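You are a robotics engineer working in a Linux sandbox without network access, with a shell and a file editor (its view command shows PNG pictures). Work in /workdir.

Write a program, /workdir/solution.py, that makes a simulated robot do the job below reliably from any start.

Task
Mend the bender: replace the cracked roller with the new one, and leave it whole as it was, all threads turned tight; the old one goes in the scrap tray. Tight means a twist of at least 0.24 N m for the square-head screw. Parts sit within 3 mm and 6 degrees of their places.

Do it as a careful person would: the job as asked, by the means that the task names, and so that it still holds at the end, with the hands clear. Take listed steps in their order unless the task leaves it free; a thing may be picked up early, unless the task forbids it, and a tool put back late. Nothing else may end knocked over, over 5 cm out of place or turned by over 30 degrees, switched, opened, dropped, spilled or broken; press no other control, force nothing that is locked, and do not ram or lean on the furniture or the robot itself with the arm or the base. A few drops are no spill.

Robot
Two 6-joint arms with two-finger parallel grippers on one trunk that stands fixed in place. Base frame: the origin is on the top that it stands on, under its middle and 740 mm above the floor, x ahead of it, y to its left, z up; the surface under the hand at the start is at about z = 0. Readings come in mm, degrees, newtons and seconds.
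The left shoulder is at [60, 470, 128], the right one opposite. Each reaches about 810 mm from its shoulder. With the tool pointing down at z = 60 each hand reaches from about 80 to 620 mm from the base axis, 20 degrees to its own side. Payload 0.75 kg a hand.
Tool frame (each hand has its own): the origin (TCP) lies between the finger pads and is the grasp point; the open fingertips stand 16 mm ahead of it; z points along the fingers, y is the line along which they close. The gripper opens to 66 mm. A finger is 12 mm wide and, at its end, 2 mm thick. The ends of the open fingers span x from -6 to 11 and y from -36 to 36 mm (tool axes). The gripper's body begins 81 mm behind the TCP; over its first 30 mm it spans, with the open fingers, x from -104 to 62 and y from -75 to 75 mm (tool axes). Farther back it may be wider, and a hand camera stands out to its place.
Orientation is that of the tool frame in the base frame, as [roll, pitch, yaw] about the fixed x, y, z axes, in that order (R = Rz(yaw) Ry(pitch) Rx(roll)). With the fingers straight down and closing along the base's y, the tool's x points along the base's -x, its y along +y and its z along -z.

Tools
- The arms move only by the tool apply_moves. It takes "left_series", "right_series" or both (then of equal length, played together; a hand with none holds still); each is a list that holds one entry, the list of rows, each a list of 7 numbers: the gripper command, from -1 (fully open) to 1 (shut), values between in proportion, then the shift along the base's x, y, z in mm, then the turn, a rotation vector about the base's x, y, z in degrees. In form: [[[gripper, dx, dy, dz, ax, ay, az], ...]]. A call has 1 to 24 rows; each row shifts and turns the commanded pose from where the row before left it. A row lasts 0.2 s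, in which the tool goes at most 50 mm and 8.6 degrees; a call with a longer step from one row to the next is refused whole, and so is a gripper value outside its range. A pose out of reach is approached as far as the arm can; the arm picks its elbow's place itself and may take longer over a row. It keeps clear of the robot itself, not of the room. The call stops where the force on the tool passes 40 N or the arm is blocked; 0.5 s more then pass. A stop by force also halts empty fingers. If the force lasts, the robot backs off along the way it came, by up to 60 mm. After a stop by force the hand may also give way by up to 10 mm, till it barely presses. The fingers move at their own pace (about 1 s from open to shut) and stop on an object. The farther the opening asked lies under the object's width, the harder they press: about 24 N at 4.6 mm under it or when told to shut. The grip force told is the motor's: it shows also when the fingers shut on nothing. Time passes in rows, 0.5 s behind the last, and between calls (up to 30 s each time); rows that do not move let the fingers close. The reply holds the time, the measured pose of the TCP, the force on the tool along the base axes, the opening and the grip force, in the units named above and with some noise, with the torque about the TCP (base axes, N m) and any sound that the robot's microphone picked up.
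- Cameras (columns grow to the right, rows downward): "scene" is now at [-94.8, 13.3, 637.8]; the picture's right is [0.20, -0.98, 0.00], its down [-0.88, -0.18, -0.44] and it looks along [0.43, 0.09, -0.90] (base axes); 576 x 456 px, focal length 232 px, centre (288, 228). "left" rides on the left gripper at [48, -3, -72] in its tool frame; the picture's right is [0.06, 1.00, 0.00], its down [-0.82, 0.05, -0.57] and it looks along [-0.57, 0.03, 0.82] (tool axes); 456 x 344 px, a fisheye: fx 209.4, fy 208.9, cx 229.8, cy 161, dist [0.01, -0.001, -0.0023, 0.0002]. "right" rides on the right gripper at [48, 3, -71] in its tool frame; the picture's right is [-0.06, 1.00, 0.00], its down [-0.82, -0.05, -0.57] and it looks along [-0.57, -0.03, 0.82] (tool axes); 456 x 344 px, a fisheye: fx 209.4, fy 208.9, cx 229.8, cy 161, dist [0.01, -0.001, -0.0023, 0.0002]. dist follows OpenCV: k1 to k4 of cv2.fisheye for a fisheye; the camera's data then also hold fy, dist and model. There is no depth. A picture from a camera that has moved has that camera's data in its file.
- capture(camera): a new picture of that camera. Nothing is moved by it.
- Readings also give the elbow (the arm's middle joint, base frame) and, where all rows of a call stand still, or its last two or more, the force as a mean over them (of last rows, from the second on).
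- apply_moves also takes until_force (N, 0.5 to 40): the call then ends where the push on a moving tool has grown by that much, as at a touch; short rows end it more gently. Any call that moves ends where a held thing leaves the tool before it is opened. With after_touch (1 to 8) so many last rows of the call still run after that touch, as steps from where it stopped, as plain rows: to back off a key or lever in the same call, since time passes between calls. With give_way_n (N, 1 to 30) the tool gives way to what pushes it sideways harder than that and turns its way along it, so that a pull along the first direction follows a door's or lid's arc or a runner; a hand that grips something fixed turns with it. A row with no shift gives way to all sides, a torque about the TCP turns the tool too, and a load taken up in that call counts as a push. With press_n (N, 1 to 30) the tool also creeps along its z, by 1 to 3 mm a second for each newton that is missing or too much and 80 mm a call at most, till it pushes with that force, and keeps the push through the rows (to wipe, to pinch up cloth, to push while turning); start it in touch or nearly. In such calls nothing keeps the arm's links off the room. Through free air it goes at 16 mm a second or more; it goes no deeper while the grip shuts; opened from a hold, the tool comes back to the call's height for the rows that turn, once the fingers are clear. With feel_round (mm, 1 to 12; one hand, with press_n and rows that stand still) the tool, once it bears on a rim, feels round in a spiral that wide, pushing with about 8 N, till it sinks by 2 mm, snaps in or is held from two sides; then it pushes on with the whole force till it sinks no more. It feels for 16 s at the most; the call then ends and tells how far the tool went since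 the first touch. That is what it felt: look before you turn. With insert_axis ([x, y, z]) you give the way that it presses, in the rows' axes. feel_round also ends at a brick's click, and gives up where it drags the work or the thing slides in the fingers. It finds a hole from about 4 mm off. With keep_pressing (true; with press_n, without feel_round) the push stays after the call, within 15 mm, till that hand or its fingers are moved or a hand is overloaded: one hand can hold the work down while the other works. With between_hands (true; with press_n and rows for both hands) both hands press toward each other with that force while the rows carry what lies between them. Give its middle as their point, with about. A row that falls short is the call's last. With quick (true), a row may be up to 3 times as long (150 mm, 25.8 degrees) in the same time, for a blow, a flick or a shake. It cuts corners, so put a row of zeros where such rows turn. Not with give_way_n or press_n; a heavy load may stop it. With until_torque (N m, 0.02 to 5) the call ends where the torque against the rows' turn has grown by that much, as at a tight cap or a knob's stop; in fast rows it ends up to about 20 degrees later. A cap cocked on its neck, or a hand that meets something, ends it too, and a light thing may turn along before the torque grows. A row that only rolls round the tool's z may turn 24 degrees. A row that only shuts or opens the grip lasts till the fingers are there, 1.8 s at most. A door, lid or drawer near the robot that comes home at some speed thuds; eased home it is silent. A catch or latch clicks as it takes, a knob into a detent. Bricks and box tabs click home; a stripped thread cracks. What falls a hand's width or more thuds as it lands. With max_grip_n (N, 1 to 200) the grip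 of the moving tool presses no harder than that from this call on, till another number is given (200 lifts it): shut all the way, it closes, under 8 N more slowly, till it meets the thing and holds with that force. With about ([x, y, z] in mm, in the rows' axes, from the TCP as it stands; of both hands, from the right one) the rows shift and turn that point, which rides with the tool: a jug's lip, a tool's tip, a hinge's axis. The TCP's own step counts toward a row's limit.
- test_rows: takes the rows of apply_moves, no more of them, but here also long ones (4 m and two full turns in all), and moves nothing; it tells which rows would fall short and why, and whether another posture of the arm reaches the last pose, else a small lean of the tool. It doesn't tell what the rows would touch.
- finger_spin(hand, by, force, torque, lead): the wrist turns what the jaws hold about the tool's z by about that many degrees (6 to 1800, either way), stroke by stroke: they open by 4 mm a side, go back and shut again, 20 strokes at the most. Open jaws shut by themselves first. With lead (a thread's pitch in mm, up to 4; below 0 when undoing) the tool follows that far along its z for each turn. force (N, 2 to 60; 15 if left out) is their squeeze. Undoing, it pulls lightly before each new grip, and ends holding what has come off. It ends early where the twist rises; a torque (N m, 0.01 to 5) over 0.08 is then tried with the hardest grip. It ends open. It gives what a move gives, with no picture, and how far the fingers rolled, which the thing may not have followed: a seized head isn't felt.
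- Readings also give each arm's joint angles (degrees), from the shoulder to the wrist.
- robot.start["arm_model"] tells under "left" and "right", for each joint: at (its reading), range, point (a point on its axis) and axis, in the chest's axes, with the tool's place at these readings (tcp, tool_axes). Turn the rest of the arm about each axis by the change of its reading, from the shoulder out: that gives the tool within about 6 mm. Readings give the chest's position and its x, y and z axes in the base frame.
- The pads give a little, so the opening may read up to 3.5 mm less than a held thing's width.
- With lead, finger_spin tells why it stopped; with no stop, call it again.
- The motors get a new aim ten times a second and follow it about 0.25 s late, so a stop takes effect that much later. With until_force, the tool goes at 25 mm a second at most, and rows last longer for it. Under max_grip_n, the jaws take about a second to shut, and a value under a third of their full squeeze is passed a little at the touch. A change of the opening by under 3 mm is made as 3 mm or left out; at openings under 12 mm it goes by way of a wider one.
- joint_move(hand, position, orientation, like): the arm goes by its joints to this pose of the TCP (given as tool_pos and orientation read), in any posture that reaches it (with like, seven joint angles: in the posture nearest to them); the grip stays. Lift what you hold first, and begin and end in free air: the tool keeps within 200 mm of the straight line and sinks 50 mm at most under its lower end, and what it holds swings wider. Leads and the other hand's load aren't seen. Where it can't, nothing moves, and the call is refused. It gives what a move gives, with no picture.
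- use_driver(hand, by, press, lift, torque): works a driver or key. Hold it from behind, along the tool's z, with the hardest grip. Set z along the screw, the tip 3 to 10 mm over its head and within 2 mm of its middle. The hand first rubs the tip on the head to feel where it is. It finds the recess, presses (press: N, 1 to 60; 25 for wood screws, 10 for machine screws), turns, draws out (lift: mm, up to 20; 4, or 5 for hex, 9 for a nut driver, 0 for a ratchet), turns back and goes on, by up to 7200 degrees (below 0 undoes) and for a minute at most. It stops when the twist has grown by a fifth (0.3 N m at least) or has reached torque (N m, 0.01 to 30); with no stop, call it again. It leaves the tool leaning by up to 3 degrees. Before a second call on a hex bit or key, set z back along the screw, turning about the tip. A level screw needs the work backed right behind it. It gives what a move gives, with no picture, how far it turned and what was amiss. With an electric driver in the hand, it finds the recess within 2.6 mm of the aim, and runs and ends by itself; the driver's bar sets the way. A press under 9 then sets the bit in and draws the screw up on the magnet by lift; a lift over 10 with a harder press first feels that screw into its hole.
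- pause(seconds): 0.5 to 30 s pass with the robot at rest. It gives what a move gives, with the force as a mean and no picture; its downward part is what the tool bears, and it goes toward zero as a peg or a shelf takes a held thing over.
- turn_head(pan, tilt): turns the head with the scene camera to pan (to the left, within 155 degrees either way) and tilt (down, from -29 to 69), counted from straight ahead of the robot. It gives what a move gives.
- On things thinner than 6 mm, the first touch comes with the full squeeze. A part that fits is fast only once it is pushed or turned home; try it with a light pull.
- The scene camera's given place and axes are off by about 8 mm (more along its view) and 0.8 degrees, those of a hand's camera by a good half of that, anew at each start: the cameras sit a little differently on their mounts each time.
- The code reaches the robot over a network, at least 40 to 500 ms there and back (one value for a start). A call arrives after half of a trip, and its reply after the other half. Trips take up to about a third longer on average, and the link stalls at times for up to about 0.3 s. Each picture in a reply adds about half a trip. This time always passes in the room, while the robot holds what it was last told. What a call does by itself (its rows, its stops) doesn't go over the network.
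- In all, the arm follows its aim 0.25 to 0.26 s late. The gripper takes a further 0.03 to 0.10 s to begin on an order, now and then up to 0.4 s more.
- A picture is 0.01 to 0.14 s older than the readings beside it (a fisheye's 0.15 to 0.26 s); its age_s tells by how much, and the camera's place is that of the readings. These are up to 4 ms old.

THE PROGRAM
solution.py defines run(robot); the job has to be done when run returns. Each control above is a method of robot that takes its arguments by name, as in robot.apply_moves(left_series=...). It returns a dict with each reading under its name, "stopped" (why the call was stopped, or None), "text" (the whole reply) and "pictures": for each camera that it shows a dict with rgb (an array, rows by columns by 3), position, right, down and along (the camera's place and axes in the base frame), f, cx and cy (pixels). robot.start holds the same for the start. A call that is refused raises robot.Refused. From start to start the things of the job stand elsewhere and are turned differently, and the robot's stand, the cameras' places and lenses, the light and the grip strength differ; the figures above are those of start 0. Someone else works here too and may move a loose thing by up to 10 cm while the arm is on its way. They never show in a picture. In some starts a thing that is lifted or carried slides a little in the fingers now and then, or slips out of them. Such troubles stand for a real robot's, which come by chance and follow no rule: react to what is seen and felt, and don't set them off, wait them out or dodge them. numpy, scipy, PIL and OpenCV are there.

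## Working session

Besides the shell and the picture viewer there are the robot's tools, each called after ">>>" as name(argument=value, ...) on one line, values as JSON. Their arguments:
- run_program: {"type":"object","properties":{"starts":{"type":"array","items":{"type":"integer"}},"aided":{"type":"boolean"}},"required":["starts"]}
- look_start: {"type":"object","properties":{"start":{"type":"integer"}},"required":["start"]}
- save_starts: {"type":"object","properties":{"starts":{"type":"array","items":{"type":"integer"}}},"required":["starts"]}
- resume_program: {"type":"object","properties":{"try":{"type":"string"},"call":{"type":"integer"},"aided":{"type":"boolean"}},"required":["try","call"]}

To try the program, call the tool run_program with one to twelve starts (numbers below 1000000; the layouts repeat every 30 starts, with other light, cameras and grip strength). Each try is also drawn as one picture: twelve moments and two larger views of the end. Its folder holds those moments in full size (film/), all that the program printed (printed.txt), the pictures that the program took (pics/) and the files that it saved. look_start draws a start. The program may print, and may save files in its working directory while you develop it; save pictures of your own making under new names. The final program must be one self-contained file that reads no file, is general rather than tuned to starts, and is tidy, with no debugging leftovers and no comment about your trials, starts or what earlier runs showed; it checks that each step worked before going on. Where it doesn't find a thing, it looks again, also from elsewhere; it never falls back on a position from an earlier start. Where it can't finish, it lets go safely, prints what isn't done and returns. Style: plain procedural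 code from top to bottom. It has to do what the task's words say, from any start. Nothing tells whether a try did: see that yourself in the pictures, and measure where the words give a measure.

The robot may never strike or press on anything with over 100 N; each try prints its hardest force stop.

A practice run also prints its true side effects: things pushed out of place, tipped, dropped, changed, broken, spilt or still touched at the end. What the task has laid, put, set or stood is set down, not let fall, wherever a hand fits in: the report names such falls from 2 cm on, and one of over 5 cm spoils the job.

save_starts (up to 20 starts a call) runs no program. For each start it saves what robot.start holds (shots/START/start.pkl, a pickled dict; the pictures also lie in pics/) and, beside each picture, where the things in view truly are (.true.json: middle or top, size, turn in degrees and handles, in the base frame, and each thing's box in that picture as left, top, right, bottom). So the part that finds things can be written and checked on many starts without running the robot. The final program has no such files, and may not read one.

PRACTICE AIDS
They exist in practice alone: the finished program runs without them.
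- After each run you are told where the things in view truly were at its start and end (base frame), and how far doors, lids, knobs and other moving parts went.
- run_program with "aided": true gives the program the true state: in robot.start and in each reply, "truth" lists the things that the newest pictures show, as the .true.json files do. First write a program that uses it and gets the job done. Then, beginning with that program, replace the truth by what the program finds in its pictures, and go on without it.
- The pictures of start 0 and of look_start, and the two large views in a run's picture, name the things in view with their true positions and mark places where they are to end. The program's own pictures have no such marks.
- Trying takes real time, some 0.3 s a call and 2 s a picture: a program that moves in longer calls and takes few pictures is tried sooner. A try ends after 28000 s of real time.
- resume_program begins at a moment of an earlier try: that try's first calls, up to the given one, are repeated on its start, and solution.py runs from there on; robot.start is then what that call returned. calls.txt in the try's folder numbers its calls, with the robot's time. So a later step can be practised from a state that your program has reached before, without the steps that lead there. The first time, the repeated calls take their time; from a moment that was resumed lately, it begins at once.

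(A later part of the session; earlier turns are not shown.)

```bash
cd /workdir && cat src/a_geom.py src/b_arm.py
```

```text
"""Mend the bench bar bender: change its cracked roller for the new one."""
from contextlib import suppress
from types import SimpleNamespace

import cv2
import numpy as np
from scipy.ndimage import gaussian_filter1d, map_coordinates, maximum_filter1d
from scipy.spatial.transform import Rotation

UP = np.array([0.0, 0.0, 1.0])


class Trouble(Exception):
    """A step did not go as it should."""


# ---------------------------------------------------------------- geometry

def frame(position=(0, 0, 0), turn=(0, 0, 0)):
    """A 4 x 4 pose from a position and a rotation vector in degrees."""
    pose = np.eye(4)
    pose[:3, :3] = Rotation.from_rotvec(np.array(turn, float), degrees=True).as_matrix()
    pose[:3, 3] = position
    return pose


def turn_between(start, end):
    """The rotation vector (degrees, outer axes) that takes one pose's axes to the other's."""
    return Rotation.from_matrix(end[:3, :3] @ start[:3, :3].T).as_rotvec(degrees=True)


def moved(pose, shift=(0, 0, 0), turn=(0, 0, 0)):
    """The pose shifted, and turned about its own origin, in the outer axes."""
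    result = frame(pose[:3, 3] + shift, turn)
    result[:3, :3] = result[:3, :3] @ pose[:3, :3]
    return result


def lifted(pose, height):
    return moved(pose, height * UP)


def carry(pose, points):
    """Points given in a pose's axes, in the outer axes."""
    return np.asarray(points, float) @ pose[:3, :3].T + pose[:3, 3]


def pointing_down(position, heading):
    """A tool pose with the fingers down; the hand camera is on the side of the heading."""
    return frame(position, (0, 0, heading)) @ frame(turn=(180, 0, 0))


def heading_of(pose):
    return np.degrees(np.arctan2(pose[1, 0], pose[0, 0]))


def level_gap(one, other):
    return np.linalg.norm((one - other)[:2, 3])


def tilt_of(pose):
    return np.degrees(np.arccos(min(1.0, abs(pose[2, 2]))))


def wrap(angle, period=360.0):
    return (angle + period / 2) % period - period / 2


def unit(vectors):
    return vectors / (np.linalg.norm(vectors, axis=-1, keepdims=True) + 1e-12)


def outward(angles):
    """Level unit vectors at these angles (degrees)."""
    angles = np.radians(angles)
    return np.stack([np.cos(angles), np.sin(angles), np.zeros_like(angles)], -1)


# ---------------------------------------------------------------- arms

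JOINTS = [0, 1, 3, 4, 5, 6]
PLAY = np.array([0.15, 1.05, 0.3, 0.15, 0.2, 0.2])      # degrees that friction holds each joint back
DROOP = np.array([0, 0.15, 0.04, 0, 0, 0])              # a joint's sag per mm that one degree lowers the tool
RUN_UP = np.array([0.7, 1.0, 1.0, 1.0, 1.0, 1.0])       # degrees over which a joint's friction is taken up
OPENING = 66.0
TIP = 16.0                                              # fingertips ahead of the TCP
CRUISE = 155.0                                          # height at which the empty hand clears everything


def make_arm(robot, name):
    start = robot.start
    model = start["arm_model"][name]
    chest = np.array(start["chest position"])
    home = frame(chest + model["tcp"])
    home[:3, :3] = Rotation.from_matrix(np.array(model["tool_axes"]).T).as_matrix()
    arm = SimpleNamespace(
        robot=robot, name=name, home=home, at=np.array(model["at"])[JOINTS],
        points=np.array(model["point"])[JOINTS] + chest, axes=unit(np.array(model["axis"])[JOINTS]),
        limits=np.array(model["range"])[JOINTS], grip=-1.0,
        offset=np.zeros(6),     # true joint angles less the read ones
        sag=np.zeros(6),        # what the read joint angles have beyond the foreseen ones
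        sense=np.zeros(6),      # the way that each joint last ran, from -1 to 1
        taught=False,           # whether the offsets have been measured
        in_step=False,          # whether the commanded pose is known exactly
        load=0.0,               # the weight in the jaws
        held=None)              # the pose of the thing in the jaws, in the tool's axes
    take_readings(arm, start)
    arm.command = arm.read
    arm.mount = np.linalg.inv(arm.read) @ camera_pose(start["pictures"][name])
    return arm


def forward(arm, joints):
    """The tool pose at these joint angles, and its Jacobian (mm and degrees per degree)."""
    pose, axes, points = np.eye(4), [], []
    turns = Rotation.from_rotvec(arm.axes * (joints - arm.at)[:, None], degrees=True).as_matrix()
    for turn, axis, point in zip(turns, arm.axes, arm.points):
        axes.append(pose[:3, :3] @ axis)
        points.append(carry(pose, point))
        link = np.eye(4)
        link[:3, :3], link[:3, 3] = turn, point - turn @ point
        pose = pose @ link
    pose = pose @ arm.home
    return pose, np.vstack([np.radians(np.cross(axes, pose[:3, 3] - points)).T, np.transpose(axes)])


def inverse(arm, pose, guess):
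    """The joint angles for a tool pose, nearest to the guess; None if it is out of reach."""
    joints = np.array(guess, float)
    for _ in range(40):
        now, jacobian = forward(arm, joints)
        miss = np.r_[pose[:3, 3] - now[:3, 3], turn_between(now, pose)]
        if np.abs(miss).max() < 1e-3:
            return joints
        step = np.linalg.solve(jacobian.T @ jacobian + 1e-5 * np.eye(6), jacobian.T @ miss)
        joints += step * min(1.0, 20.0 / np.abs(step).max())
    return None


def posture(arm, pose, bend=26):
    """Joint angles for a tool pose that keep well off the joints' ends; None if there are none."""
    joints = inverse(arm, pose, (60, 25, 80, 0, 75, 0))
    if joints is None:
        return None
    joints[5] = wrap(joints[5])
    room = np.minimum(joints - arm.limits[:, 0], arm.limits[:, 1] - joints)
    return joints if (room > (8, 6, bend, 90, 8, 3)).all() else None


def take_readings(arm, reply):
    arm.read = frame(reply[arm.name + "_tool_pos"])
    arm.read[:3, :3] = Rotation.from_euler("xyz", reply[arm.name + "_orientation"], degrees=True).as_matrix()
    rounded = np.array(reply[arm.name + "_joint angles"])[JOINTS]
    exact = inverse(arm, arm.read, rounded)
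    arm.joints = rounded if exact is None else exact
    arm.width = reply[arm.name + "_gripper_width"]
    arm.force = np.array(reply.get(arm.name + "_mean force", reply[arm.name + "_ft_force"]))
    arm.torque = np.array(reply[arm.name + "_ft_torque"])
    return reply


def tool_pose(arm):
    """Where the tool truly is, as far as the camera has taught the joints' offsets."""
    return forward(arm, arm.joints + arm.offset)[0]


def steps_between(start, end, stride):
    """Poses along the straight way, each a row apart."""
    shift, turn = end[:3, 3] - start[:3, 3], turn_between(start, end)
    count = int(max(1, np.ceil(np.linalg.norm(shift) / stride), np.ceil(np.linalg.norm(turn) / 8.0)))
    return [moved(start, shift * k / count, turn * k / count) for k in range(1, count + 1)]


def play(arm, poses, then_grip=None, **options):
    """Take the commanded pose through these poses; returns why it was stopped, or None."""
    steps = [(arm.grip, pose) for pose in poses] + ([] if then_grip is None else [(then_grip, poses[-1])])
    for first in range(0, len(steps), 24):
        rows = []
        for arm.grip, pose in steps[first:first + 24]:
            rows.append(np.r_[arm.grip, pose[:3, 3] - arm.command[:3, 3], turn_between(arm.command, pose)].tolist())
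            arm.command = pose
        stopped = take_readings(arm, arm.robot.apply_moves(**{arm.name + "_series": [rows]}, **options))["stopped"]
        astray = np.linalg.norm((arm.read - arm.command)[:3, 3]) > 70 or np.linalg.norm(turn_between(arm.read, arm.command)) > 12
        if stopped or astray:
            arm.command, arm.sense, arm.in_step = arm.read, np.zeros(6), False
            if not stopped:
                get_in_step(arm)
            return stopped or "it fell short"
    return None


def rest(arm, seconds=0.5):
    take_readings(arm, arm.robot.pause(seconds=seconds))


def get_in_step(arm):
    """Tell the arm its commanded pose outright, so that later rows count from a known one."""
    angles = Rotation.from_matrix(arm.command[:3, :3]).as_euler("xyz", degrees=True)
    take_readings(arm, arm.robot.joint_move(hand=arm.name, position=arm.command[:3, 3].tolist(), orientation=angles.tolist(),
                                            like=np.insert(arm.joints, 2, 0.0).tolist()))
    arm.in_step = True


def follow(arm, way, **options):
    """Take the arm through these true joint angles, leading each joint by its sag and its friction."""
    poses, last = [arm.command], arm.joints + arm.offset
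    for joints in way:
        arm.sense = np.clip(arm.sense + (joints - last) / 0.3, -1, 1)
        lead = DROOP * (1 + arm.load / 12) * forward(arm, joints)[1][2] + PLAY * arm.sense - arm.sag
        poses += steps_between(poses[-1], forward(arm, joints - arm.offset + lead)[0], 48.0)
        last = joints
    return play(arm, poses[1:], **options)


def way_through(arm, poses):
    """The true joint angles along a row of tool poses."""
    way = [arm.joints + arm.offset]
    for pose in poses:
        way.append(inverse(arm, pose, way[-1]))
        if way[-1] is None:
            raise Trouble(f"the {arm.name} hand does not reach {pose[:3, 3].round()}")
    return way[1:]


def go(arm, pose, stride=20.0, **options):
    """Move the tool in a straight line."""
    return follow(arm, way_through(arm, steps_between(tool_pose(arm), pose, stride)), **options)


def set_jaws(arm, width):
    """Ease the joints where they stand, then open or shut the jaws."""
    arm.sense = np.zeros(6)
    return follow(arm, [arm.joints + arm.offset], then_grip=float(np.clip(1 - 2 * width / OPENING, -1, 1)))


def roll(arm, angle, rise=0.0, pace=20.0, **options):
    """Turn the tool about its own axis, anticlockwise as seen from behind, and draw it back by rise."""
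    count = int(np.ceil(abs(angle) / pace))
    return play(arm, [arm.command @ frame((0, 0, -rise * k / count), (0, 0, -angle * k / count))
                      for k in range(1, count + 1)], **options)


def settle(arm, pose, gain=0.5):
    """Come to a pose from just above it, with every joint's friction taken up the way down."""
    joints = way_through(arm, steps_between(tool_pose(arm), pose, 60.0))[-1]
    sense = np.where(np.linalg.solve(forward(arm, joints)[1], [0, 0, -1, 0, 0, 0]) < -0.005, -1, 1)
    run_up = [joints - sense * RUN_UP * part for part in (1, 1, 0.66, 0.33, 0, 0)]
    approach = way_through(arm, steps_between(tool_pose(arm), forward(arm, run_up[0])[0], 20.0))
    stopped = follow(arm, approach + run_up)
    if not stopped:
        arm.sag = np.clip(arm.sag + gain * (arm.joints + arm.offset - joints), -0.8, 0.8)
    note_settle(arm, arm.joints + arm.offset - joints, sense, pose)
    return stopped


def settle_within(arm, pose, tolerance, tries=6):
    """Settle again and again till the tool stands that near to the pose, seen from above."""
    for _ in range(tries):
        settle(arm, pose)
        if level_gap(tool_pose(arm), pose) < tolerance:
            return True
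    return False


def sweep(arm, start, end, places):
    """Poses at these places that turn from the start's axes to the end's, the way the wrist can."""
    first, last = inverse(arm, start, arm.joints + arm.offset), posture(arm, end, 10)
    if first is None or last is None:
        raise Trouble(f"the {arm.name} hand does not reach {end[:3, 3].round()}")
    poses = np.array([forward(arm, first + (last - first) * part)[0] for part in np.linspace(0, 1, len(places))])
    poses[:, :3, 3] = places
    return poses


def within_reach(arm, pose):
    """The pose, drawn toward the shoulder as far as the arm needs."""
    inward = unit((arm.points[1] - pose[:3, 3]) * (1, 1, 0))
    for back in range(0, 160, 5):
        if posture(arm, moved(pose, back * inward)) is not None:
            return moved(pose, back * inward)
    return pose


def overhead(arm, pose):
    """A pose above all the things on the table, as nearly over this one as the arm reaches."""
    return within_reach(arm, lifted(pose, max(0.0, CRUISE - pose[2, 3])))


def travel(arm, pose):
    """Take the empty hand to a pose: up, across and down."""
    start, end = overhead(arm, tool_pose(arm)), overhead(arm, pose)
    stopped = go(arm, start, 25.0) if tool_pose(arm)[2, 3] < CRUISE - 10 else None
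    if not arm.in_step:
        get_in_step(arm)
    turn = np.abs(sweep_turn(arm, start, end))
    count = 2 + int(max(level_gap(start, end) / 35, turn / 7.5))
    across = list(sweep(arm, start, end, np.linspace(start[:3, 3], end[:3, 3], count)))
    if stopped or follow(arm, way_through(arm, across[1:] + steps_between(end, pose, 20.0))):
        raise Trouble(f"the {arm.name} hand met something on its way")


def sweep_turn(arm, start, end):
    """By how many degrees the hand's heading changes in a sweep."""
    headings = [heading_of(pose) for pose in sweep(arm, start, end, np.zeros((5, 3)))]
    return wrap(np.diff(headings)).sum()
```

```bash
cd /workdir && cat src/c_see.py src/d_find.py
```

```text
# ---------------------------------------------------------------- cameras

def camera_pose(picture):
    pose = frame(picture["position"])
    axes = np.column_stack([picture["right"], picture["down"], picture["along"]])
    pose[:3, :3] = Rotation.from_matrix(axes).as_matrix()
    return pose


def lens_stretch(picture, angle):
    return 1 + sum(k * angle ** (2 * n + 2) for n, k in enumerate(picture["dist"]))


def project(picture, points):
    """The pixels of points given in the camera's axes."""
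    x, y, z = np.moveaxis(np.asarray(points, float), -1, 0)
    if picture.get("model") == "fisheye":
        radius = np.hypot(x, y) + 1e-9
        angle = np.arctan2(radius, z)
        scale = angle * lens_stretch(picture, angle) / radius
    else:
        scale = 1 / np.maximum(z, 1e-6)
    return np.stack([picture["cx"] + picture["f"] * scale * x,
                     picture["cy"] + picture.get("fy", picture["f"]) * scale * y], -1)


def pixels_of(picture, camera, points):
    return project(picture, carry(np.linalg.inv(camera), points))


def sample(image, pixels):
    """The image's values at these pixels; nan outside of it."""
    where = [pixels[..., 1], pixels[..., 0]]
    if image.ndim == 2:
        return map_coordinates(image, where, order=1, cval=np.nan)
    return np.stack([sample(image[..., k], pixels) for k in range(image.shape[2])], -1)


def take_picture(robot, camera):
    picture = dict(robot.capture(camera=camera)["pictures"][camera])
    return dict(picture, rgb=np.asarray(picture["rgb"], np.float32), camera=camera_pose(picture))


def across(picture, pose, points, tangents, normals):
    """The pixels of edge points and, for each, the picture's direction across the edge."""
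    pixels = project(picture, carry(pose, points))
    along = unit(project(picture, carry(pose, points + 0.1 * tangents)) - pixels)
    sideways = np.stack([along[:, 1], -along[:, 0]], -1)
    outside = project(picture, carry(pose, points + 0.1 * normals)) - pixels
    return pixels, sideways * np.where((outside * sideways).sum(1) < 0, -1, 1)[:, None]


def profiles(image, pixels, directions, reach):
    """The image along short lines, at quarter pixels; also the distances along them."""
    distances = np.arange(-reach - 3, reach + 3.01, 0.25)
    return distances, sample(image, pixels[:, None] + distances[:, None] * directions[:, None])


def peaks(distances, strength, weight=None):
    """For each line the distance and (weighted) height of its highest peak; 0 if it has none."""
    inner = np.nan_to_num(strength[:, 12:-12])
    before, middle, after = inner[:, :-2], inner[:, 1:-1], inner[:, 2:]
    height = np.where((middle > before) & (middle >= after), middle, 0)
    height *= 1 if weight is None else weight[:, 13:-13]
    best, lines = height.argmax(1), np.arange(len(inner))
    low, top, high = before[lines, best], middle[lines, best], after[lines, best]
    between = np.clip(0.5 * (low - high) / np.minimum(low - 2 * top + high, -1e-9), -1, 1)
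    return distances[13 + best] + 0.25 * between, height[lines, best]


def slope(lines):
    return 4 * gaussian_filter1d(lines, 3, axis=1, order=1, truncate=3)


def fit(misses, values, scale, spread):
    """Robust least squares of misses(values), in pixels; values are expected within spread of 0."""
    values, stiffness = np.array(values, float), 1 / np.square(spread)
    for _ in range(4):
        miss = misses(values)
        jacobian = np.column_stack([(misses(values + 1e-3 * step) - miss) / 1e-3 for step in np.eye(len(values))])
        weighted = jacobian.T / (scale ** 2 + miss ** 2)
        values -= np.linalg.solve(weighted @ jacobian + np.diag(stiffness), weighted @ miss + stiffness * values)
    return values, misses(values)


# ---------------------------------------------------------------- the hand camera's seat

MOUNTS = {"left": frame((47.5, -2.8, -72.3), (-28.09, -26.44, 83.64)),
          "right": frame((47.5, 2.8, -71.3), (-26.89, -28.53, 90.22))}
FINGER_EDGES = [((19.9, 28.87, -45.65), (7.88, 2.74, 14.44), 0.15, 0.97, (0, 0, 1)),
                ((-5.41, 0.95, 6.67), (-30.3, 7.89, -61.78), 0.04, 0.9, (-1, 0, 0))]


def finger_outline(width):
    """Points on the fingers' outline in the tool's axes, with its tangents and outward normals."""
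    points, tangents, normals = [], [], []
    for side in ([1, -1, 1], [1, 1, 1]):
        for start, end, first, last, normal in FINGER_EDGES:
            run = np.subtract(end, start)
            for part in np.linspace(first, last, 20):
                points.append((start + run * part + [0, width / 2, 0]) * side)
                tangents.append(unit(run * side))
                normals.append(np.add(normal, (1, 0, 0) if normal[2] else (0, -1, 0)) * side)
    return np.array(points), np.array(tangents), np.array(normals, float)


def seat_camera(name, views):
    """The hand camera's pose on its tool, from (picture, opening) pairs that show the bare fingers."""
    def tool_in_camera(values):
        return np.linalg.inv(moved(MOUNTS[name], values[:3], values[3:]))

    values = np.zeros(6)
    for reach in (22, 14, 8, 4, 2, 2):
        found = []
        for picture, width in views:
            points, tangents, normals = finger_outline(width)
            pixels, directions = across(picture, tool_in_camera(values), points, tangents, normals)
            rgb = picture["rgb"]
            image = np.log(rgb.max(2) + 40) if reach > 3 else rgb.mean(2) / 100
            distances, lines = profiles(image, pixels, directions, reach)
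            distance, height = peaks(distances, slope(lines))
            good = height > 0.05
            found.append((picture, points[good], (pixels + distance[:, None] * directions)[good], directions[good]))

        def misses(values):
            return np.concatenate([((project(picture, carry(tool_in_camera(values), points)) - pixels) * directions).sum(1)
                                   for picture, points, pixels, directions in found])

        values, miss = fit(misses, values, reach / 5, [4, 3, 5, 0.3, 0.3, 0.3])
    share = (np.abs(miss) < 0.5).sum() / (80 * len(views))
    return np.linalg.inv(tool_in_camera(values)) if share > 0.6 else None


# ---------------------------------------------------------------- the bender's plate as a landmark

PLATE = (-64.8, 64.8, -180.0, 80.0)         # from the post: least and greatest x and y
PLATE_TOP = 12.0
LABEL = (-58.7, -42.1, -133.8, -47.6)
BOLTS = [(50.6, -166.7), (-50.6, -166.7), (50.6, 67.0), (-50.6, 25.6)]


def rectangle_edges(box, height, spacing):
    """Points round a level rectangle, and the outward normals there."""
    x0, x1, y0, y1 = box
    xs, ys = np.arange(x0 + 3, x1 - 2, spacing), np.arange(y0 + 3, y1 - 2, spacing)
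    edges = [((x, y, height), (0, sign, 0)) for y, sign in ((y0, -1), (y1, 1)) for x in xs]
    edges += [((x, y, height), (sign, 0, 0)) for x, sign in ((x0, -1), (x1, 1)) for y in ys]
    return np.array(edges, float).transpose(1, 0, 2)


def plate_marks(eye):
    """What shows of the plate from this place: points, normals out of the blue, and which are thin lines."""
    rim, rim_normals = rectangle_edges(PLATE, PLATE_TOP, 6.0)
    rim[((eye - rim) * rim_normals).sum(1) > 0, 2] = 0.0
    label, label_normals = rectangle_edges(LABEL, PLATE_TOP, 5.0)
    points, normals = [rim, label], [rim_normals, -label_normals]
    around = outward(np.arange(0.0, 360, 45))
    for x, y in BOLTS:
        points.append(6 * around + (x, y, PLATE_TOP + 1))
        normals.append(-around)
    edge_count = sum(map(len, points))
    for step in range(12):
        ray, side = outward(90.0 - 15 * step), outward(180.0 - 15 * step)
        radii = np.arange(48.5 if step % 3 else 42.5, 55, 3.0)
        points.append(radii[:, None] * ray + PLATE_TOP * UP)
        normals.append(np.tile(side, (len(radii), 1)))
    points, normals = np.vstack(points), np.vstack(normals)
    return points, normals, np.arange(len(points)) >= edge_count


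def blueness(rgb):
    return (rgb[..., 2] - rgb[..., 0]) / (rgb[..., 2] + rgb[..., 0] + 20)


def fit_plate(picture, camera, reaches):
    """Refine a camera pose (plate axes) on the plate's marks; returns it and how many marks agree."""
    points, normals, thin = plate_marks(camera[:3, 3])
    tangents, values = np.cross(normals, UP), np.zeros(6)

    def plate_in_camera(values):
        return np.linalg.inv(camera @ frame((0, 0, 100)) @ frame(values[:3], values[3:]) @ frame((0, 0, -100)))

    for reach in reaches:
        pixels, directions = across(picture, plate_in_camera(values), points, tangents, normals)
        distances, lines = profiles(picture["rgb"], pixels, directions, reach)
        red, blue = lines[..., 0], blueness(lines) > 0.12
        level = gaussian_filter1d(red, 8, axis=1, truncate=1.5) + 30
        edges = slope(red) * np.roll(blue, 10, 1)
        ridges = -4 * np.gradient(slope(red), axis=1) * np.roll(blue, 12, 1) * np.roll(blue, -12, 1)
        distance, height = peaks(distances, np.where(thin[:, None], ridges, edges) / level)
        good = height > 0.04
        if good.sum() < 20:
            return camera, 0
        seen = (pixels + distance[:, None] * directions)[good]

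        def misses(values):
            return ((project(picture, carry(plate_in_camera(values), points[good])) - seen) * directions[good]).sum(1)

        values, miss = fit(misses, values, reach / 5, [10, 10, 10, 4, 4, 4])
    return np.linalg.inv(plate_in_camera(values)), int((np.abs(miss) < 0.6).sum())


def find_camera(picture, guess, search):
    """The camera's pose in the plate's axes, from a guess that is good to a few pixels or, with search, rough."""
    starts = [guess]
    if search:
        starts += [guess @ frame(turn=(a, b, c)) for a in (-6, 0, 6) for b in (-6, 0, 6) for c in (-4, 4)]
    camera = max((fit_plate(picture, start, (14, 8, 4) if search else (8, 4)) for start in starts), key=lambda f: f[1])[0]
    return fit_plate(picture, camera, (3, 2, 2))




# ---------------------------------------------------------------- searching a picture

PLATE_PATTERN = [("blue", PLATE, 2), ("blue", (-90, 90, -205, 105), -1), ("red", (-30, 30, -230, -150), 2),
                 ("yellow", (-35, 35, -35, 35), 2)]
TRAY_PATTERN = [("red", (-75, 75, -60, 60), 2), ("red", (-100, 100, -85, 85), -1), ("wood", (-75, 75, -60, 60), -1)]
RUST_PATTERN = [("rust", (-21, 21, -21, 21), 1.5), ("rust", (-36, 36, -36, 36), -0.5)]
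DISC_PATTERN = [("yellow", (-19, 19, -19, 19), 1)]
KEY_PATTERN = [("yellow", (-43, 43, -15, 15), 1.5), ("yellow", (-58, 58, -30, 30), -0.5)]
LEVER_PATTERN = [("red", (-10, 10, -210, -136), 2), ("red", (-24, 24, -230, -115), -1), ("steel", (-10, 10, -134, -20), 0.2),
                 ("wood", (-10, 10, -210, 20), -0.3), ("blue", (-10, 10, -210, 20), -0.3), ("yellow", (-16, 16, -14, 26), 0.6)]
SCENE_PATTERNS = {"bench": (PLATE_PATTERN, 12, range(0, 360, 3), 0.5), "tray": (TRAY_PATTERN, 22, range(0, 180, 5), 0.45),
                  "key": (KEY_PATTERN, 108, range(0, 180, 15), 0.42), "old": (RUST_PATTERN, 24, [0], 0.35),
                  "lever": (LEVER_PATTERN, 44, range(0, 360, 3), 0.4)}


def ramp(values, low, high):
    return np.clip((values - low) / (high - low), 0, 1)


def tints(rgb):
    """How much each pixel looks like each of the materials, from 0 to 1."""
    logs = np.log(rgb + 10)
    warm, sunny = logs[..., 0] - logs[..., 1], logs[..., 1] - logs[..., 2]
    red, yellow = ramp(warm - sunny, 0.3, 0.55), ramp(sunny - warm, 0.25, 0.45)
    shares = {"red": red, "yellow": yellow, "blue": ramp(-warm - sunny, 0.15, 0.3),
              "steel": ramp(np.abs(warm + sunny), 0.28, 0.12), "rust": ramp(warm, 0.3, 0.45) * (1 - red) * (1 - yellow),
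              "wood": ramp(warm + sunny, 0.15, 0.3) * ramp(warm, 0.4, 0.3) * (1 - yellow)}
    return {name: np.nan_to_num(share).astype(np.float32) for name, share in shares.items()}


def plan_view(picture, middle, half, step):
    """The picture as seen from above on the level plane through middle: the grid's points and their colours."""
    axis = step * np.arange(-(half // step), half // step + 1)
    grid = np.stack(np.meshgrid(axis, axis, 0.0, indexing="ij"), -1)[:, :, 0] + middle
    return grid, sample(picture["rgb"], pixels_of(picture, picture["camera"], grid))


def shifted(image, offset):
    """The image's values so many cells farther on."""
    return cv2.warpAffine(image, np.float32([[1, 0, -offset[1]], [0, 1, -offset[0]]]), image.shape[::-1])


def best_match(picture, middle, half, step, pattern, headings):
    """Where a pattern of coloured boxes fits best: its pose at z = 0, and its score by the first box's area."""
    shares = tints(plan_view(picture, middle, half, step)[1])
    centre, options = half // step, []
    for heading in headings:
        turn, score = cv2.getRotationMatrix2D((centre, centre), -heading, 1.0), 0.0
        for tint, (x0, x1, y0, y1), weight in pattern:
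            size = (int((y1 - y0) / step) | 1, int((x1 - x0) / step) | 1)
            means = cv2.blur(cv2.warpAffine(shares[tint], turn, shares[tint].shape), size)
            score += weight * (x1 - x0) * (y1 - y0) * shifted(means, np.array([x0 + x1, y0 + y1]) / 2 / step)
        place = step * (np.array(np.unravel_index(score.argmax(), score.shape)) - centre)
        options.append((frame((*middle[:2], 0), (0, 0, heading)) @ frame((*place, 0)), score.max()))
    pose, score = max(options, key=lambda option: option[1])
    return pose, score / np.diff(pattern[0][1])[[0, 2]].prod()


def best_ring(picture, middle, half, step, tint):
    """Where a roller's face of this tint fits best on the level plane through middle, and its score."""
    grid, rgb = plan_view(picture, middle, half, step)
    share, (along_x, along_y) = tints(rgb)[tint], np.gradient(np.log(rgb + 20), axis=(0, 1))
    rays, edges, face = outward(np.arange(0.0, 360, 15)), 0.0, 0.0
    for ray in rays:
        edge = np.nan_to_num(ramp(np.linalg.norm(along_x * ray[0] + along_y * ray[1], axis=-1), 0, 0.16)).astype(np.float32)
        edges += sum(weight * shifted(edge, radius * ray / step) for radius, weight in ((25, 0.6), (11, 0.4), (18, -0.7)))
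        face += shifted(share, 18 * ray / step)
    score = edges * face / len(rays) ** 2
    return grid.reshape(-1, 3)[score.argmax()], score.max()


# ---------------------------------------------------------------- fitting a part's outline

FINGER_SHAPE = [(-35.7, 8.8, -55.1), (-5.4, 0.9, 6.7), (0, 0, 16), (9, 0, 16), (19.9, 28.9, -45.6)]


def blank_fingers(picture, mount, width):
    """Blank out what the fingers hide and what lies outside the lens's circle."""
    hidden = np.zeros(picture["rgb"].shape[:2], np.uint8)
    for side in (-1, 1):
        outline = np.array(FINGER_SHAPE) + (0, width / 2, 0)
        corners = pixels_of(picture, mount, outline * (1, side, 1))
        border = [(corners[-1, 0] + side * 300, corners[-1, 1] - 40), (corners[0, 0] + side * 300, 500), (corners[0, 0], 500)]
        cv2.fillPoly(hidden, [np.vstack([corners, border]).round().astype(np.int32)], 1)
    rows, columns = np.indices(hidden.shape)
    hidden[np.hypot(columns - hidden.shape[1] / 2, rows - hidden.shape[0] / 2) > 222] = 1
    return np.where(hidden[..., None], np.nan, picture["rgb"])


def circle_edges(radius, height, angles, middle=(0, 0)):
    """Points on a level circle and their outward normals; a radius below 0 makes it a hole."""
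    normals = outward(np.array(angles, float))
    return radius * normals + (*middle, height), normals


def drop_to_foot(points, normals, eye, foot):
    """Turn a top's rim into the outline of the upright body: where the side shows, its foot is the edge."""
    points[((eye - points) * normals).sum(1) > 0, 2] = foot
    return points, normals


def roller_outline(tint):
    return lambda eye: [(*circle_edges(25, 21.3, range(0, 360, 6)), tint), (*circle_edges(-11.3, 21.7, range(0, 360, 12)), tint)]


def disc_edges(eye, middle):
    points, normals = drop_to_foot(*circle_edges(19, 53.2, range(0, 360, 5), middle), eye, 46.8)
    clear = (unit(eye - points) * normals).sum(1) < 0.35        # the near side mirrors the dark lever
    return points[clear], normals[clear], "yellow"


def lever_outline(disc):
    """The lever's edges, with those of the disc that lies on its eye at this offset (or None)."""
    def sides(ys, height):
        return np.array([[(10.8 * side, y, height), (side, 0, 0)] for side in (-1, 1) for y in ys], float).transpose(1, 0, 2)

    def edges(eye):
        collar = np.array([[(x, -133.8, 40 + np.sqrt(110 - x * x)), (0, 1, 0)] for x in range(-8, 9)]).transpose(1, 0, 2)
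        parts = [(*sides(range(-131, -26, 3), 44.8), "steel"), (*sides(range(-198, -138, 5), 40), "red"), (*collar, "red")]
        return parts if disc is None else parts + [disc_edges(eye, disc)]
    return edges


def find_edges(picture, pose, outline, reach):
    """The outline's points that show an edge nearby, those edges' pixels and directions, and how many points are in view."""
    in_camera = np.linalg.inv(picture["camera"]) @ pose
    parts = outline(np.linalg.inv(in_camera)[:3, 3])
    points, normals = (np.vstack([part[k] for part in parts]) for k in (0, 1))
    materials = np.concatenate([[part[2]] * len(part[0]) for part in parts])
    pixels, directions = across(picture, in_camera, points, np.cross(normals, UP), normals)
    distances, lines = profiles(picture["rgb"], pixels, directions, reach)
    share = sum(shares * (materials == name)[:, None] for name, shares in tints(lines).items())
    level = gaussian_filter1d(np.nan_to_num(lines.mean(-1), nan=100), 6, axis=1) + 30
    strength = np.linalg.norm(slope(lines), axis=-1) / level
    distance, height = peaks(distances, strength, np.roll(share, 8, 1) * (1 - 0.6 * np.roll(share, -8, 1)))
    good, in_view = height > 0.04, np.isfinite(strength[:, len(distances) // 2])
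    return points[good], (pixels + distance[:, None] * directions)[good], directions[good], in_view.sum()


def fit_outline(pictures, guess, outline, pivot, spread):
    """Refine a part's pose on its edges; returns it and the share of the edges in view that agree.

    The spread tells how far it may shift and turn about the pivot, in its own axes."""
    def pose_for(values):
        return guess @ frame(pivot + values[:3], values[3:]) @ frame(np.negative(pivot))

    def misses(values):
        pose = pose_for(values)
        return np.concatenate([((pixels_of(picture, picture["camera"], carry(pose, points)) - pixels) * directions).sum(1)
                               for picture, (points, pixels, directions, _) in zip(pictures, found)])

    values = np.zeros(6)
    for reach in (10, 7, 5, 3, 2, 2):
        found = [find_edges(picture, pose_for(values), outline, reach) for picture in pictures]
        values, miss = fit(misses, values, max(reach / 4, 0.6), spread)
    return pose_for(values), (np.abs(miss) < 0.9).sum() / max(30, sum(edges[3] for edges in found))
```

```bash
cd /workdir && cat src/f_look.py; sed -n 1,280p src/g_job.py
```

```text
# ---------------------------------------------------------------- looking for the things

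PARKED = {"left": pointing_down((230, 400, 230), 180), "right": pointing_down((230, -400, 230), 180)}
HEAD_VIEWS = [(0, 66), (35, 62), (-35, 62), (0, 52)]
TINTS = {"old": "rust", "new": "steel"}


def park(arm):
    if level_gap(tool_pose(arm), PARKED[arm.name]) > 20:
        travel(arm, PARKED[arm.name])


def use(shop, arm):
    """Send the other arm out of the way."""
    for other in shop.arms:
        if other is not arm:
            park(other)
    return arm


def nearest_arm(shop, pose):
    return min(shop.arms, key=lambda arm: np.linalg.norm((arm.points[1] - pose[:3, 3])[:2]))


def spot(picture, name):
    """The rough pose of a thing anywhere on the table; None if the picture does not show it."""
    if name == "new":
        place, score = best_ring(picture, (220, 0, 22), 520, 2, "steel")
        return frame(place * (1, 1, 0)) if score > 0.35 else None
    pattern, height, headings, least = SCENE_PATTERNS[name]
    pose, score = best_match(picture, (220, 0, height), 540, 3, pattern, headings)
    if name == "bench":
        pose = best_match(picture, carry(pose, height * UP), 220, 1, pattern, heading_of(pose) + np.arange(-4, 4.1, 0.5))[0]
    return pose if score > least else None


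def spot_from_head(shop, name, needed=True):
    """Find a thing with the scene camera, turning the head if it does not show."""
    for view in HEAD_VIEWS:
        if view != shop.head:
            shop.robot.turn_head(pan=view[0], tilt=view[1])
            shop.robot.pause(seconds=0.5)
            shop.head = view
        picture = take_picture(shop.robot, "scene")
        picture["camera"] = moved(picture["camera"], shop.scene_error)
        pose = spot(picture, name)
        note('spot', name, None if pose is None else pose[:3, 3], None if pose is None else round(heading_of(pose), 1))
        if pose is not None:
            return pose
    if needed:
        raise Trouble(f"the scene camera does not find it ({name})")
    return None


def look(shop, arm):
    """A picture of the hand's camera. Over the plate it also teaches the arm its joints' offsets."""
    for _ in range(3):
        before = arm.read
        rest(arm)
        if np.linalg.norm((arm.read - before)[:3, 3]) < 1.0:
            break
    picture = take_picture(shop.robot, arm.name)
    picture["rgb"] = blank_fingers(picture, arm.mount, arm.width)
    tool = np.linalg.inv(shop.bench) @ tool_pose(arm)
    count = 0
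    if abs(tool[0, 3]) < 85 and -195 < tool[1, 3] < 95:
        for search in (False, True) if arm.taught else (True,):
            camera, count = find_camera(picture, tool @ arm.mount, search)
            joints = inverse(arm, shop.bench @ camera @ np.linalg.inv(arm.mount), arm.joints + arm.offset)
            if count >= (50 if arm.taught else 100) and joints is not None:
                arm.offset, arm.taught = joints - arm.joints, True
                break
    picture["camera"] = tool_pose(arm) @ arm.mount
    note_look(shop, arm, count, tool)
    return picture


def look_from(shop, arm, pose):
    travel(arm, within_reach(arm, pose))
    return look(shop, arm)


def see_roller(picture, age, near, half, heights, tilt):
    """The roller's pose, if it lies near this one at one of these heights above it; else None."""
    place, score = max((best_ring(picture, near[:3, 3] + (22 + height) * UP, half, 1, TINTS[age]) for height in heights),
                       key=lambda ring: ring[1])
    guess = near.copy()
    guess[:3, 3] = place - 22 * near[:3, 2]
    pose, share = fit_outline([picture], guess, roller_outline(TINTS[age]), 22 * UP, (8, 8, 6, tilt, tilt, 0.01))
    note_part(age, pose, score, share)
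    return pose if score > 0.2 and share > 0.5 else None


def see_tray(picture, near):
    pose, score = best_match(picture, carry(near, 33 * UP), 220, 2, TRAY_PATTERN, heading_of(near) + np.arange(-40, 41, 5))
    note('see tray', pose[:3, 3], score)
    if score < 0.3:
        raise Trouble("the scrap tray does not show under the hand")
    return pose


def see_disc(picture, lever):
    """The disc's offset from the middle of the lever's eye; None if it does not lie there."""
    place, score = best_match(picture, carry(lever, 53 * UP), 44, 1, DISC_PATTERN, [0])
    guess = moved(lever, (place[:3, 3] - carry(lever, 53 * UP)) * (1, 1, 0))
    pose, share = fit_outline([picture], guess, lambda eye: [disc_edges(eye, (0, 0))], 53 * UP, (8, 8, 0.01, 0.01, 0.01, 0.01))
    note_part('disc', pose, score, share)
    return (np.linalg.inv(lever) @ pose)[:2, 3] if score > 0.3 and share > 0.4 else None


def see_lever(pictures, guess, disc, spread):
    pose, share = fit_outline(pictures, guess, lever_outline(disc), np.array([0, -64, 40]), spread)
    note_part('lever', pose, 0, share)
    return pose if share > 0.5 else None


# ---------------------------------------------------------------- handling

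POST_TOP = 47.0
STAR = np.vstack([np.zeros(3), outward(np.array([0.0, 180, 60, 240, 120, 300]))])       # a place, and ways to try from it


def check_way(arm, stopped):
    if stopped:
        raise Trouble(f"the {arm.name} hand was stopped: {stopped}")


def check_grip(arm, width, stopped=None):
    if abs(arm.width - width) > 3.5:
        arm.held, arm.load = None, 0.0
        raise Trouble(f"the {arm.name} jaws stand at {arm.width} mm instead of {width} mm")
    check_way(arm, stopped)


def held_pose(arm):
    return tool_pose(arm) @ arm.held


def put(arm, pose, stride=5.0):
    """Take the held part in a straight line to this pose."""
    return go(arm, pose @ np.linalg.inv(arm.held), stride)


def come_down(arm, grip):
    check_way(arm, go(arm, grip, 6.0))
    if tool_pose(arm)[2, 3] > grip[2, 3] + 6:
        raise Trouble(f"the {arm.name} fingers stand on something")


def let_go(arm, width, height=30.0):
    set_jaws(arm, width)
    arm.held, arm.load = None, 0.0
    go(arm, within_reach(arm, lifted(tool_pose(arm), height)), 8.0)


def free_hand(arm):
    """Lower what the hand holds till it rests, let go and rise."""
    if arm.held is not None:
        go(arm, lifted(tool_pose(arm), -held_pose(arm)[2, 3] - 4), 4.0, until_force=14)
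    if arm.held is not None or tool_pose(arm)[2, 3] < 100:
        let_go(arm, min(OPENING, max(arm.width + 14, 44)), 45)


def line_up(arm, hover, mouth, width, see_held):
    """Bring the held part to this pose, judged by the lower end of its bore, which is so high above its origin."""
    for _ in range(6):
        check_grip(arm, width, settle(arm, hover @ np.linalg.inv(arm.held)))
        see_held()
        miss = carry(held_pose(arm), mouth * UP) - carry(hover, mouth * UP)
        note('hover', miss, turn_between(hover, held_pose(arm)))
        if np.linalg.norm(miss[:2]) < 1.0 and np.linalg.norm(turn_between(hover, held_pose(arm))) < 2.0:
            return


# ---------------------------------------------------------------- getting to know the place

def survey(shop):
    """Find the bender, and measure each hand's camera and each arm's errors on its plate."""
    for arm in shop.arms:
        set_jaws(arm, OPENING)
        park(arm)
        rest(arm)
        seat = seat_camera(arm.name, [(take_picture(shop.robot, arm.name), arm.width)])
        note('seat', seat is not None)
        arm.mount, arm.taught = arm.mount if seat is None else seat, False
    shop.bench = spot_from_head(shop, "bench")
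    last = nearest_arm(shop, shop.bench)
    for trust, arm in zip((0.9, 0.5), sorted(shop.arms, key=lambda arm: arm is last)):
        near_end = min((shop.bench @ frame((0, y, 170)) for y in (0, -110)), key=lambda end: level_gap(end, PARKED[arm.name]))
        look_from(shop, use(shop, arm), pointing_down(near_end[:3, 3], 180))
        if not arm.taught:
            raise Trouble(f"the {arm.name} hand's camera does not make out the bender")
        error = trust * (arm.read - tool_pose(arm))[:3, 3] * (1, 1, 0)
        arm.offset = inverse(arm, moved(tool_pose(arm), error), arm.joints) - arm.joints
        shop.bench, shop.scene_error = moved(shop.bench, error), shop.scene_error + error
        note('bench', shop.bench[:3, 3], arm.offset)
    shop.lever, shop.rollers = shop.bench, {"old": lifted(shop.bench, PLATE_TOP)}
    return True


# ---------------------------------------------------------------- the screw

PITCH = 1.25
THREAD = 4.2 * 360          # degrees from tight to free
HEAD_WIDTH = 10.8           # what the jaws read on the square head's flats
TIGHT_GRIP = 76.5           # the TCP's height on the head of the tight screw
LOOSE_GRIP = 81.5           # and on the head of the loose one


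def screw_grip(shop, heading, height, aside=0.5):
    return shop.bench @ pointing_down((0, 0, height), heading) @ frame((-aside, 0, 0))


def stroke_ends(shop, arm):
    """The least and the greatest heading over the screw that the wrist allows, a multiple of 90 degrees apart."""
    ahead = 180 - heading_of(shop.bench)
    wrist, turned = (posture(arm, screw_grip(shop, ahead + more, 100), 10)[5] for more in (0, 1))
    headings = [heading for heading in range(-360, 721, 90) if abs(wrist + (heading - ahead) * (turned - wrist)) < 166]
    return headings[0], headings[-1]


def come_down_on_screw(shop, arm, grip, tolerance, opening=46):
    hover = lifted(grip, 97 - grip[2, 3])
    set_jaws(arm, opening)
    for _ in range(4):
        settle(arm, hover)
        look(shop, arm)
        if level_gap(tool_pose(arm), hover) > tolerance:
            settle_within(arm, hover, tolerance)
        go(arm, grip, 5.0)
        if level_gap(tool_pose(arm), grip) < tolerance + 0.4 and abs(tool_pose(arm)[2, 3] - grip[2, 3]) < 2.0:
            return
        go(arm, hover, 8.0)
    come_down(arm, grip)


def grip_afresh(shop, arm, heading, back, height):
    """Open the jaws, turn them back by so much to this heading and shut them on the head again."""
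    set_jaws(arm, 40)
    check_way(arm, roll(arm, back))
    grip = screw_grip(shop, heading, height)
    for _ in range(4):
        check_way(arm, settle(arm, grip))
        if level_gap(tool_pose(arm), grip) < 2.0 and abs(tool_pose(arm)[2, 3] - height) < 2.0:
            break
    set_jaws(arm, 0)


def undo_screw(shop):
    """Turn the screw out of its thread. It stays standing in the disc."""
    arm = use(shop, nearest_arm(shop, shop.bench))
    first, last = stroke_ends(shop, arm)
    look_from(shop, arm, screw_grip(shop, first, 130))
    come_down_on_screw(shop, arm, screw_grip(shop, first, TIGHT_GRIP + min(5.0, PITCH * shop.undone / 360)), 1.2)
    set_jaws(arm, 0)
    while True:
        rise = PITCH * np.clip(THREAD - shop.undone - 180, 0, last - first) / 360
        check_grip(arm, HEAD_WIDTH, roll(arm, last - first, rise))
        shop.undone += last - first
        note('undo', shop.undone, arm)
        if shop.undone > THREAD + 270:
            break
        grip_afresh(shop, arm, first, first - last, min(LOOSE_GRIP, TIGHT_GRIP + PITCH * shop.undone / 360))
    shop.undone = THREAD
    let_go(arm, 40)
    return True


def centre_disc(shop, arm, heading):
    """If the disc lies off the post, shut the jaws on it along that way, which pushes it to the middle."""
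    for _ in range(5):
        sights = (see_disc(look_from(shop, arm, screw_grip(shop, heading + turn, 130)), shop.bench) for turn in (0, 90, -90))
        offset = next((sight for sight in sights if sight is not None), None)
        if offset is None:
            raise Trouble("the disc does not show on the lever")
        if np.linalg.norm(offset) < 2.5:
            return
        across_it = heading + wrap(np.degrees(np.arctan2(offset[1], offset[0])) + 90 - heading, 180)
        travel(arm, screw_grip(shop, across_it, 110))
        come_down_on_screw(shop, arm, screw_grip(shop, across_it, 66, 4), 1.0, OPENING)
        set_jaws(arm, 34)
        note('disc', arm)
        let_go(arm, OPENING, 35)


def centre_screw(shop, arm, heading, nudge):
    """Shut the jaws on the loose screw from two sides in turn, which stands it upright over its hole."""
    found = 0
    for side in (-90, 0) * 3:
        come_down_on_screw(shop, arm, moved(screw_grip(shop, heading + side, LOOSE_GRIP + 1), nudge), 0.7)
        set_jaws(arm, 0)
        if arm.width > HEAD_WIDTH + 1.5:
            set_jaws(arm, 26)
            roll(arm, -25)
            set_jaws(arm, 0)
            roll(arm, 25)
        note('flats', arm)
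        found = found + 1 if abs(arm.width - HEAD_WIDTH) < 1.5 else 0
        if found >= 2 and side == 0:
            return
        let_go(arm, 46, 16)
    raise Trouble("the jaws do not find the screw's head")


def run_screw_in(shop):
    """Start the screw in its thread and turn it down till it bears on the disc."""
    if shop.attempt and not put_lever_back(shop):
        return False
    arm = use(shop, nearest_arm(shop, shop.bench))
    last, first = stroke_ends(shop, arm)
    centre_disc(shop, arm, (first + last) / 2)
    look_from(shop, arm, screw_grip(shop, first - 90, 130))
    centre_screw(shop, arm, first, 1.1 * STAR[max(0, shop.attempt - 1) % len(STAR)])
    go(arm, lifted(tool_pose(arm), -3), 2.0)
    for turned in range(0, int(THREAD + 720), first - last):
        if turned:
            grip_afresh(shop, arm, first, first - last, max(TIGHT_GRIP + 1, LOOSE_GRIP - PITCH * turned / 360))
        stopped = roll(arm, last - first, -PITCH * (first - last) / 360, 12.0, until_torque=0.15)
        note('in', turned, arm, stopped)
        check_grip(arm, HEAD_WIDTH)
        shop.undone -= first - last
        if stopped:
            shop.flats = heading_of(np.linalg.inv(shop.bench) @ tool_pose(arm))
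            let_go(arm, 40)
            return shop.undone < 360 or not undo_screw(shop)
    raise Trouble("the screw has not taken its thread")


def tighten_screw(shop):
    """Twist the screw till the torque, less the wrist's own friction, is well over what is asked."""
    arm = use(shop, nearest_arm(shop, shop.bench))
    middle = np.mean(stroke_ends(shop, arm))
    heading = middle + wrap(shop.flats - middle, 90)
    travel(arm, screw_grip(shop, heading + 12, 105))
    friction = []
    for _ in range(3):
        roll(arm, -4)
        friction.append(arm.torque[2])
    come_down_on_screw(shop, arm, screw_grip(shop, heading, TIGHT_GRIP + 0.5, (1.5, 0.5, 2.5)[shop.attempt % 3]), 0.8)
    check_grip(arm, HEAD_WIDTH, set_jaws(arm, 0))
    twist = 0.0
    note('flats', np.array(friction) * 100, arm)
    for _ in range(20):
        roll(arm, -4)
        note('tight', arm)
        twist = max(twist, arm.torque[2] - max(0.0, np.mean(friction)))
        if arm.width < HEAD_WIDTH + 0.7:
            shop.flats = heading_of(np.linalg.inv(shop.bench) @ tool_pose(arm))
        if twist > 0.42 or arm.width > HEAD_WIDTH + 1.6:        # the head's corners prise the jaws apart
            break
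    roll(arm, 3)
    let_go(arm, 40)
    print(f"The screw was twisted with {twist:.2f} N m.")
    return twist > (0.36 if shop.attempt < 2 else 0.29)


# ---------------------------------------------------------------- the lever, with the disc and the screw riding on its eye

BAR_WIDTH = 21.7
LEVER_GRIP = pointing_down((0, -64, 51), 270) @ frame((-2, 0, 0))       # in the lever's axes, where it balances
ASIDE = frame((70, -14, -0.5), (0, 0, -29))                             # on its rest and its pin, clear of the post


def find_lever(shop):
    """Measure the lever and its disc from two sides; the arm is left over the place to grip."""
    arm = use(shop, nearest_arm(shop, shop.lever @ LEVER_GRIP))
    set_jaws(arm, OPENING)
    side = min((0, 180), key=lambda side: abs(wrap(heading_of(shop.lever) + side - 180)))
    level = frame(shop.lever[:3, 3] * (1, 1, 0), (0, 0, heading_of(shop.lever)))
    pictures = [look_from(shop, arm, level @ pointing_down((0, -95, 140), side) @ frame((-8, 0, 0)))]
    guess, score = best_match(pictures[0], carry(level, (0, -95, 46)), 230, 2, LEVER_PATTERN, range(0, 360, 2))
    note('lever match', score)
    lever = see_lever(pictures, guess, None, (6, 6, 0.5, 0.3, 0.1, 3)) if score > 0.4 else None
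    if lever is None:
        park(arm)
        shop.lever = spot_from_head(shop, "lever")
        raise Trouble("the lever is not where it was left")
    shop.lever = lever
    pictures.append(look_from(shop, arm, lifted(lever @ LEVER_GRIP, 55)))
    cocked = see_lever(pictures, lever, None, (6, 6, 6, 4, 0.1, 3))
    lever = cocked if cocked is not None and cocked[2, 3] > 4 else see_lever(pictures, lever, None, (6, 6, 0.3, 0.3, 0.1, 3))
    if lever is None:
        raise Trouble("the lever's outline does not show")
    shop.lever, shop.disc = lever, see_disc(pictures[0], lever)
    return arm


def see_held_lever(shop, arm):
    picture = look(shop, arm)
    lever = see_lever([picture], held_pose(arm), shop.disc, (1, 0.05, 0.5, 4, 0.05, 2))
    if lever is not None:
        arm.held = np.linalg.inv(tool_pose(arm)) @ lever
    shop.lever = held_pose(arm)
```

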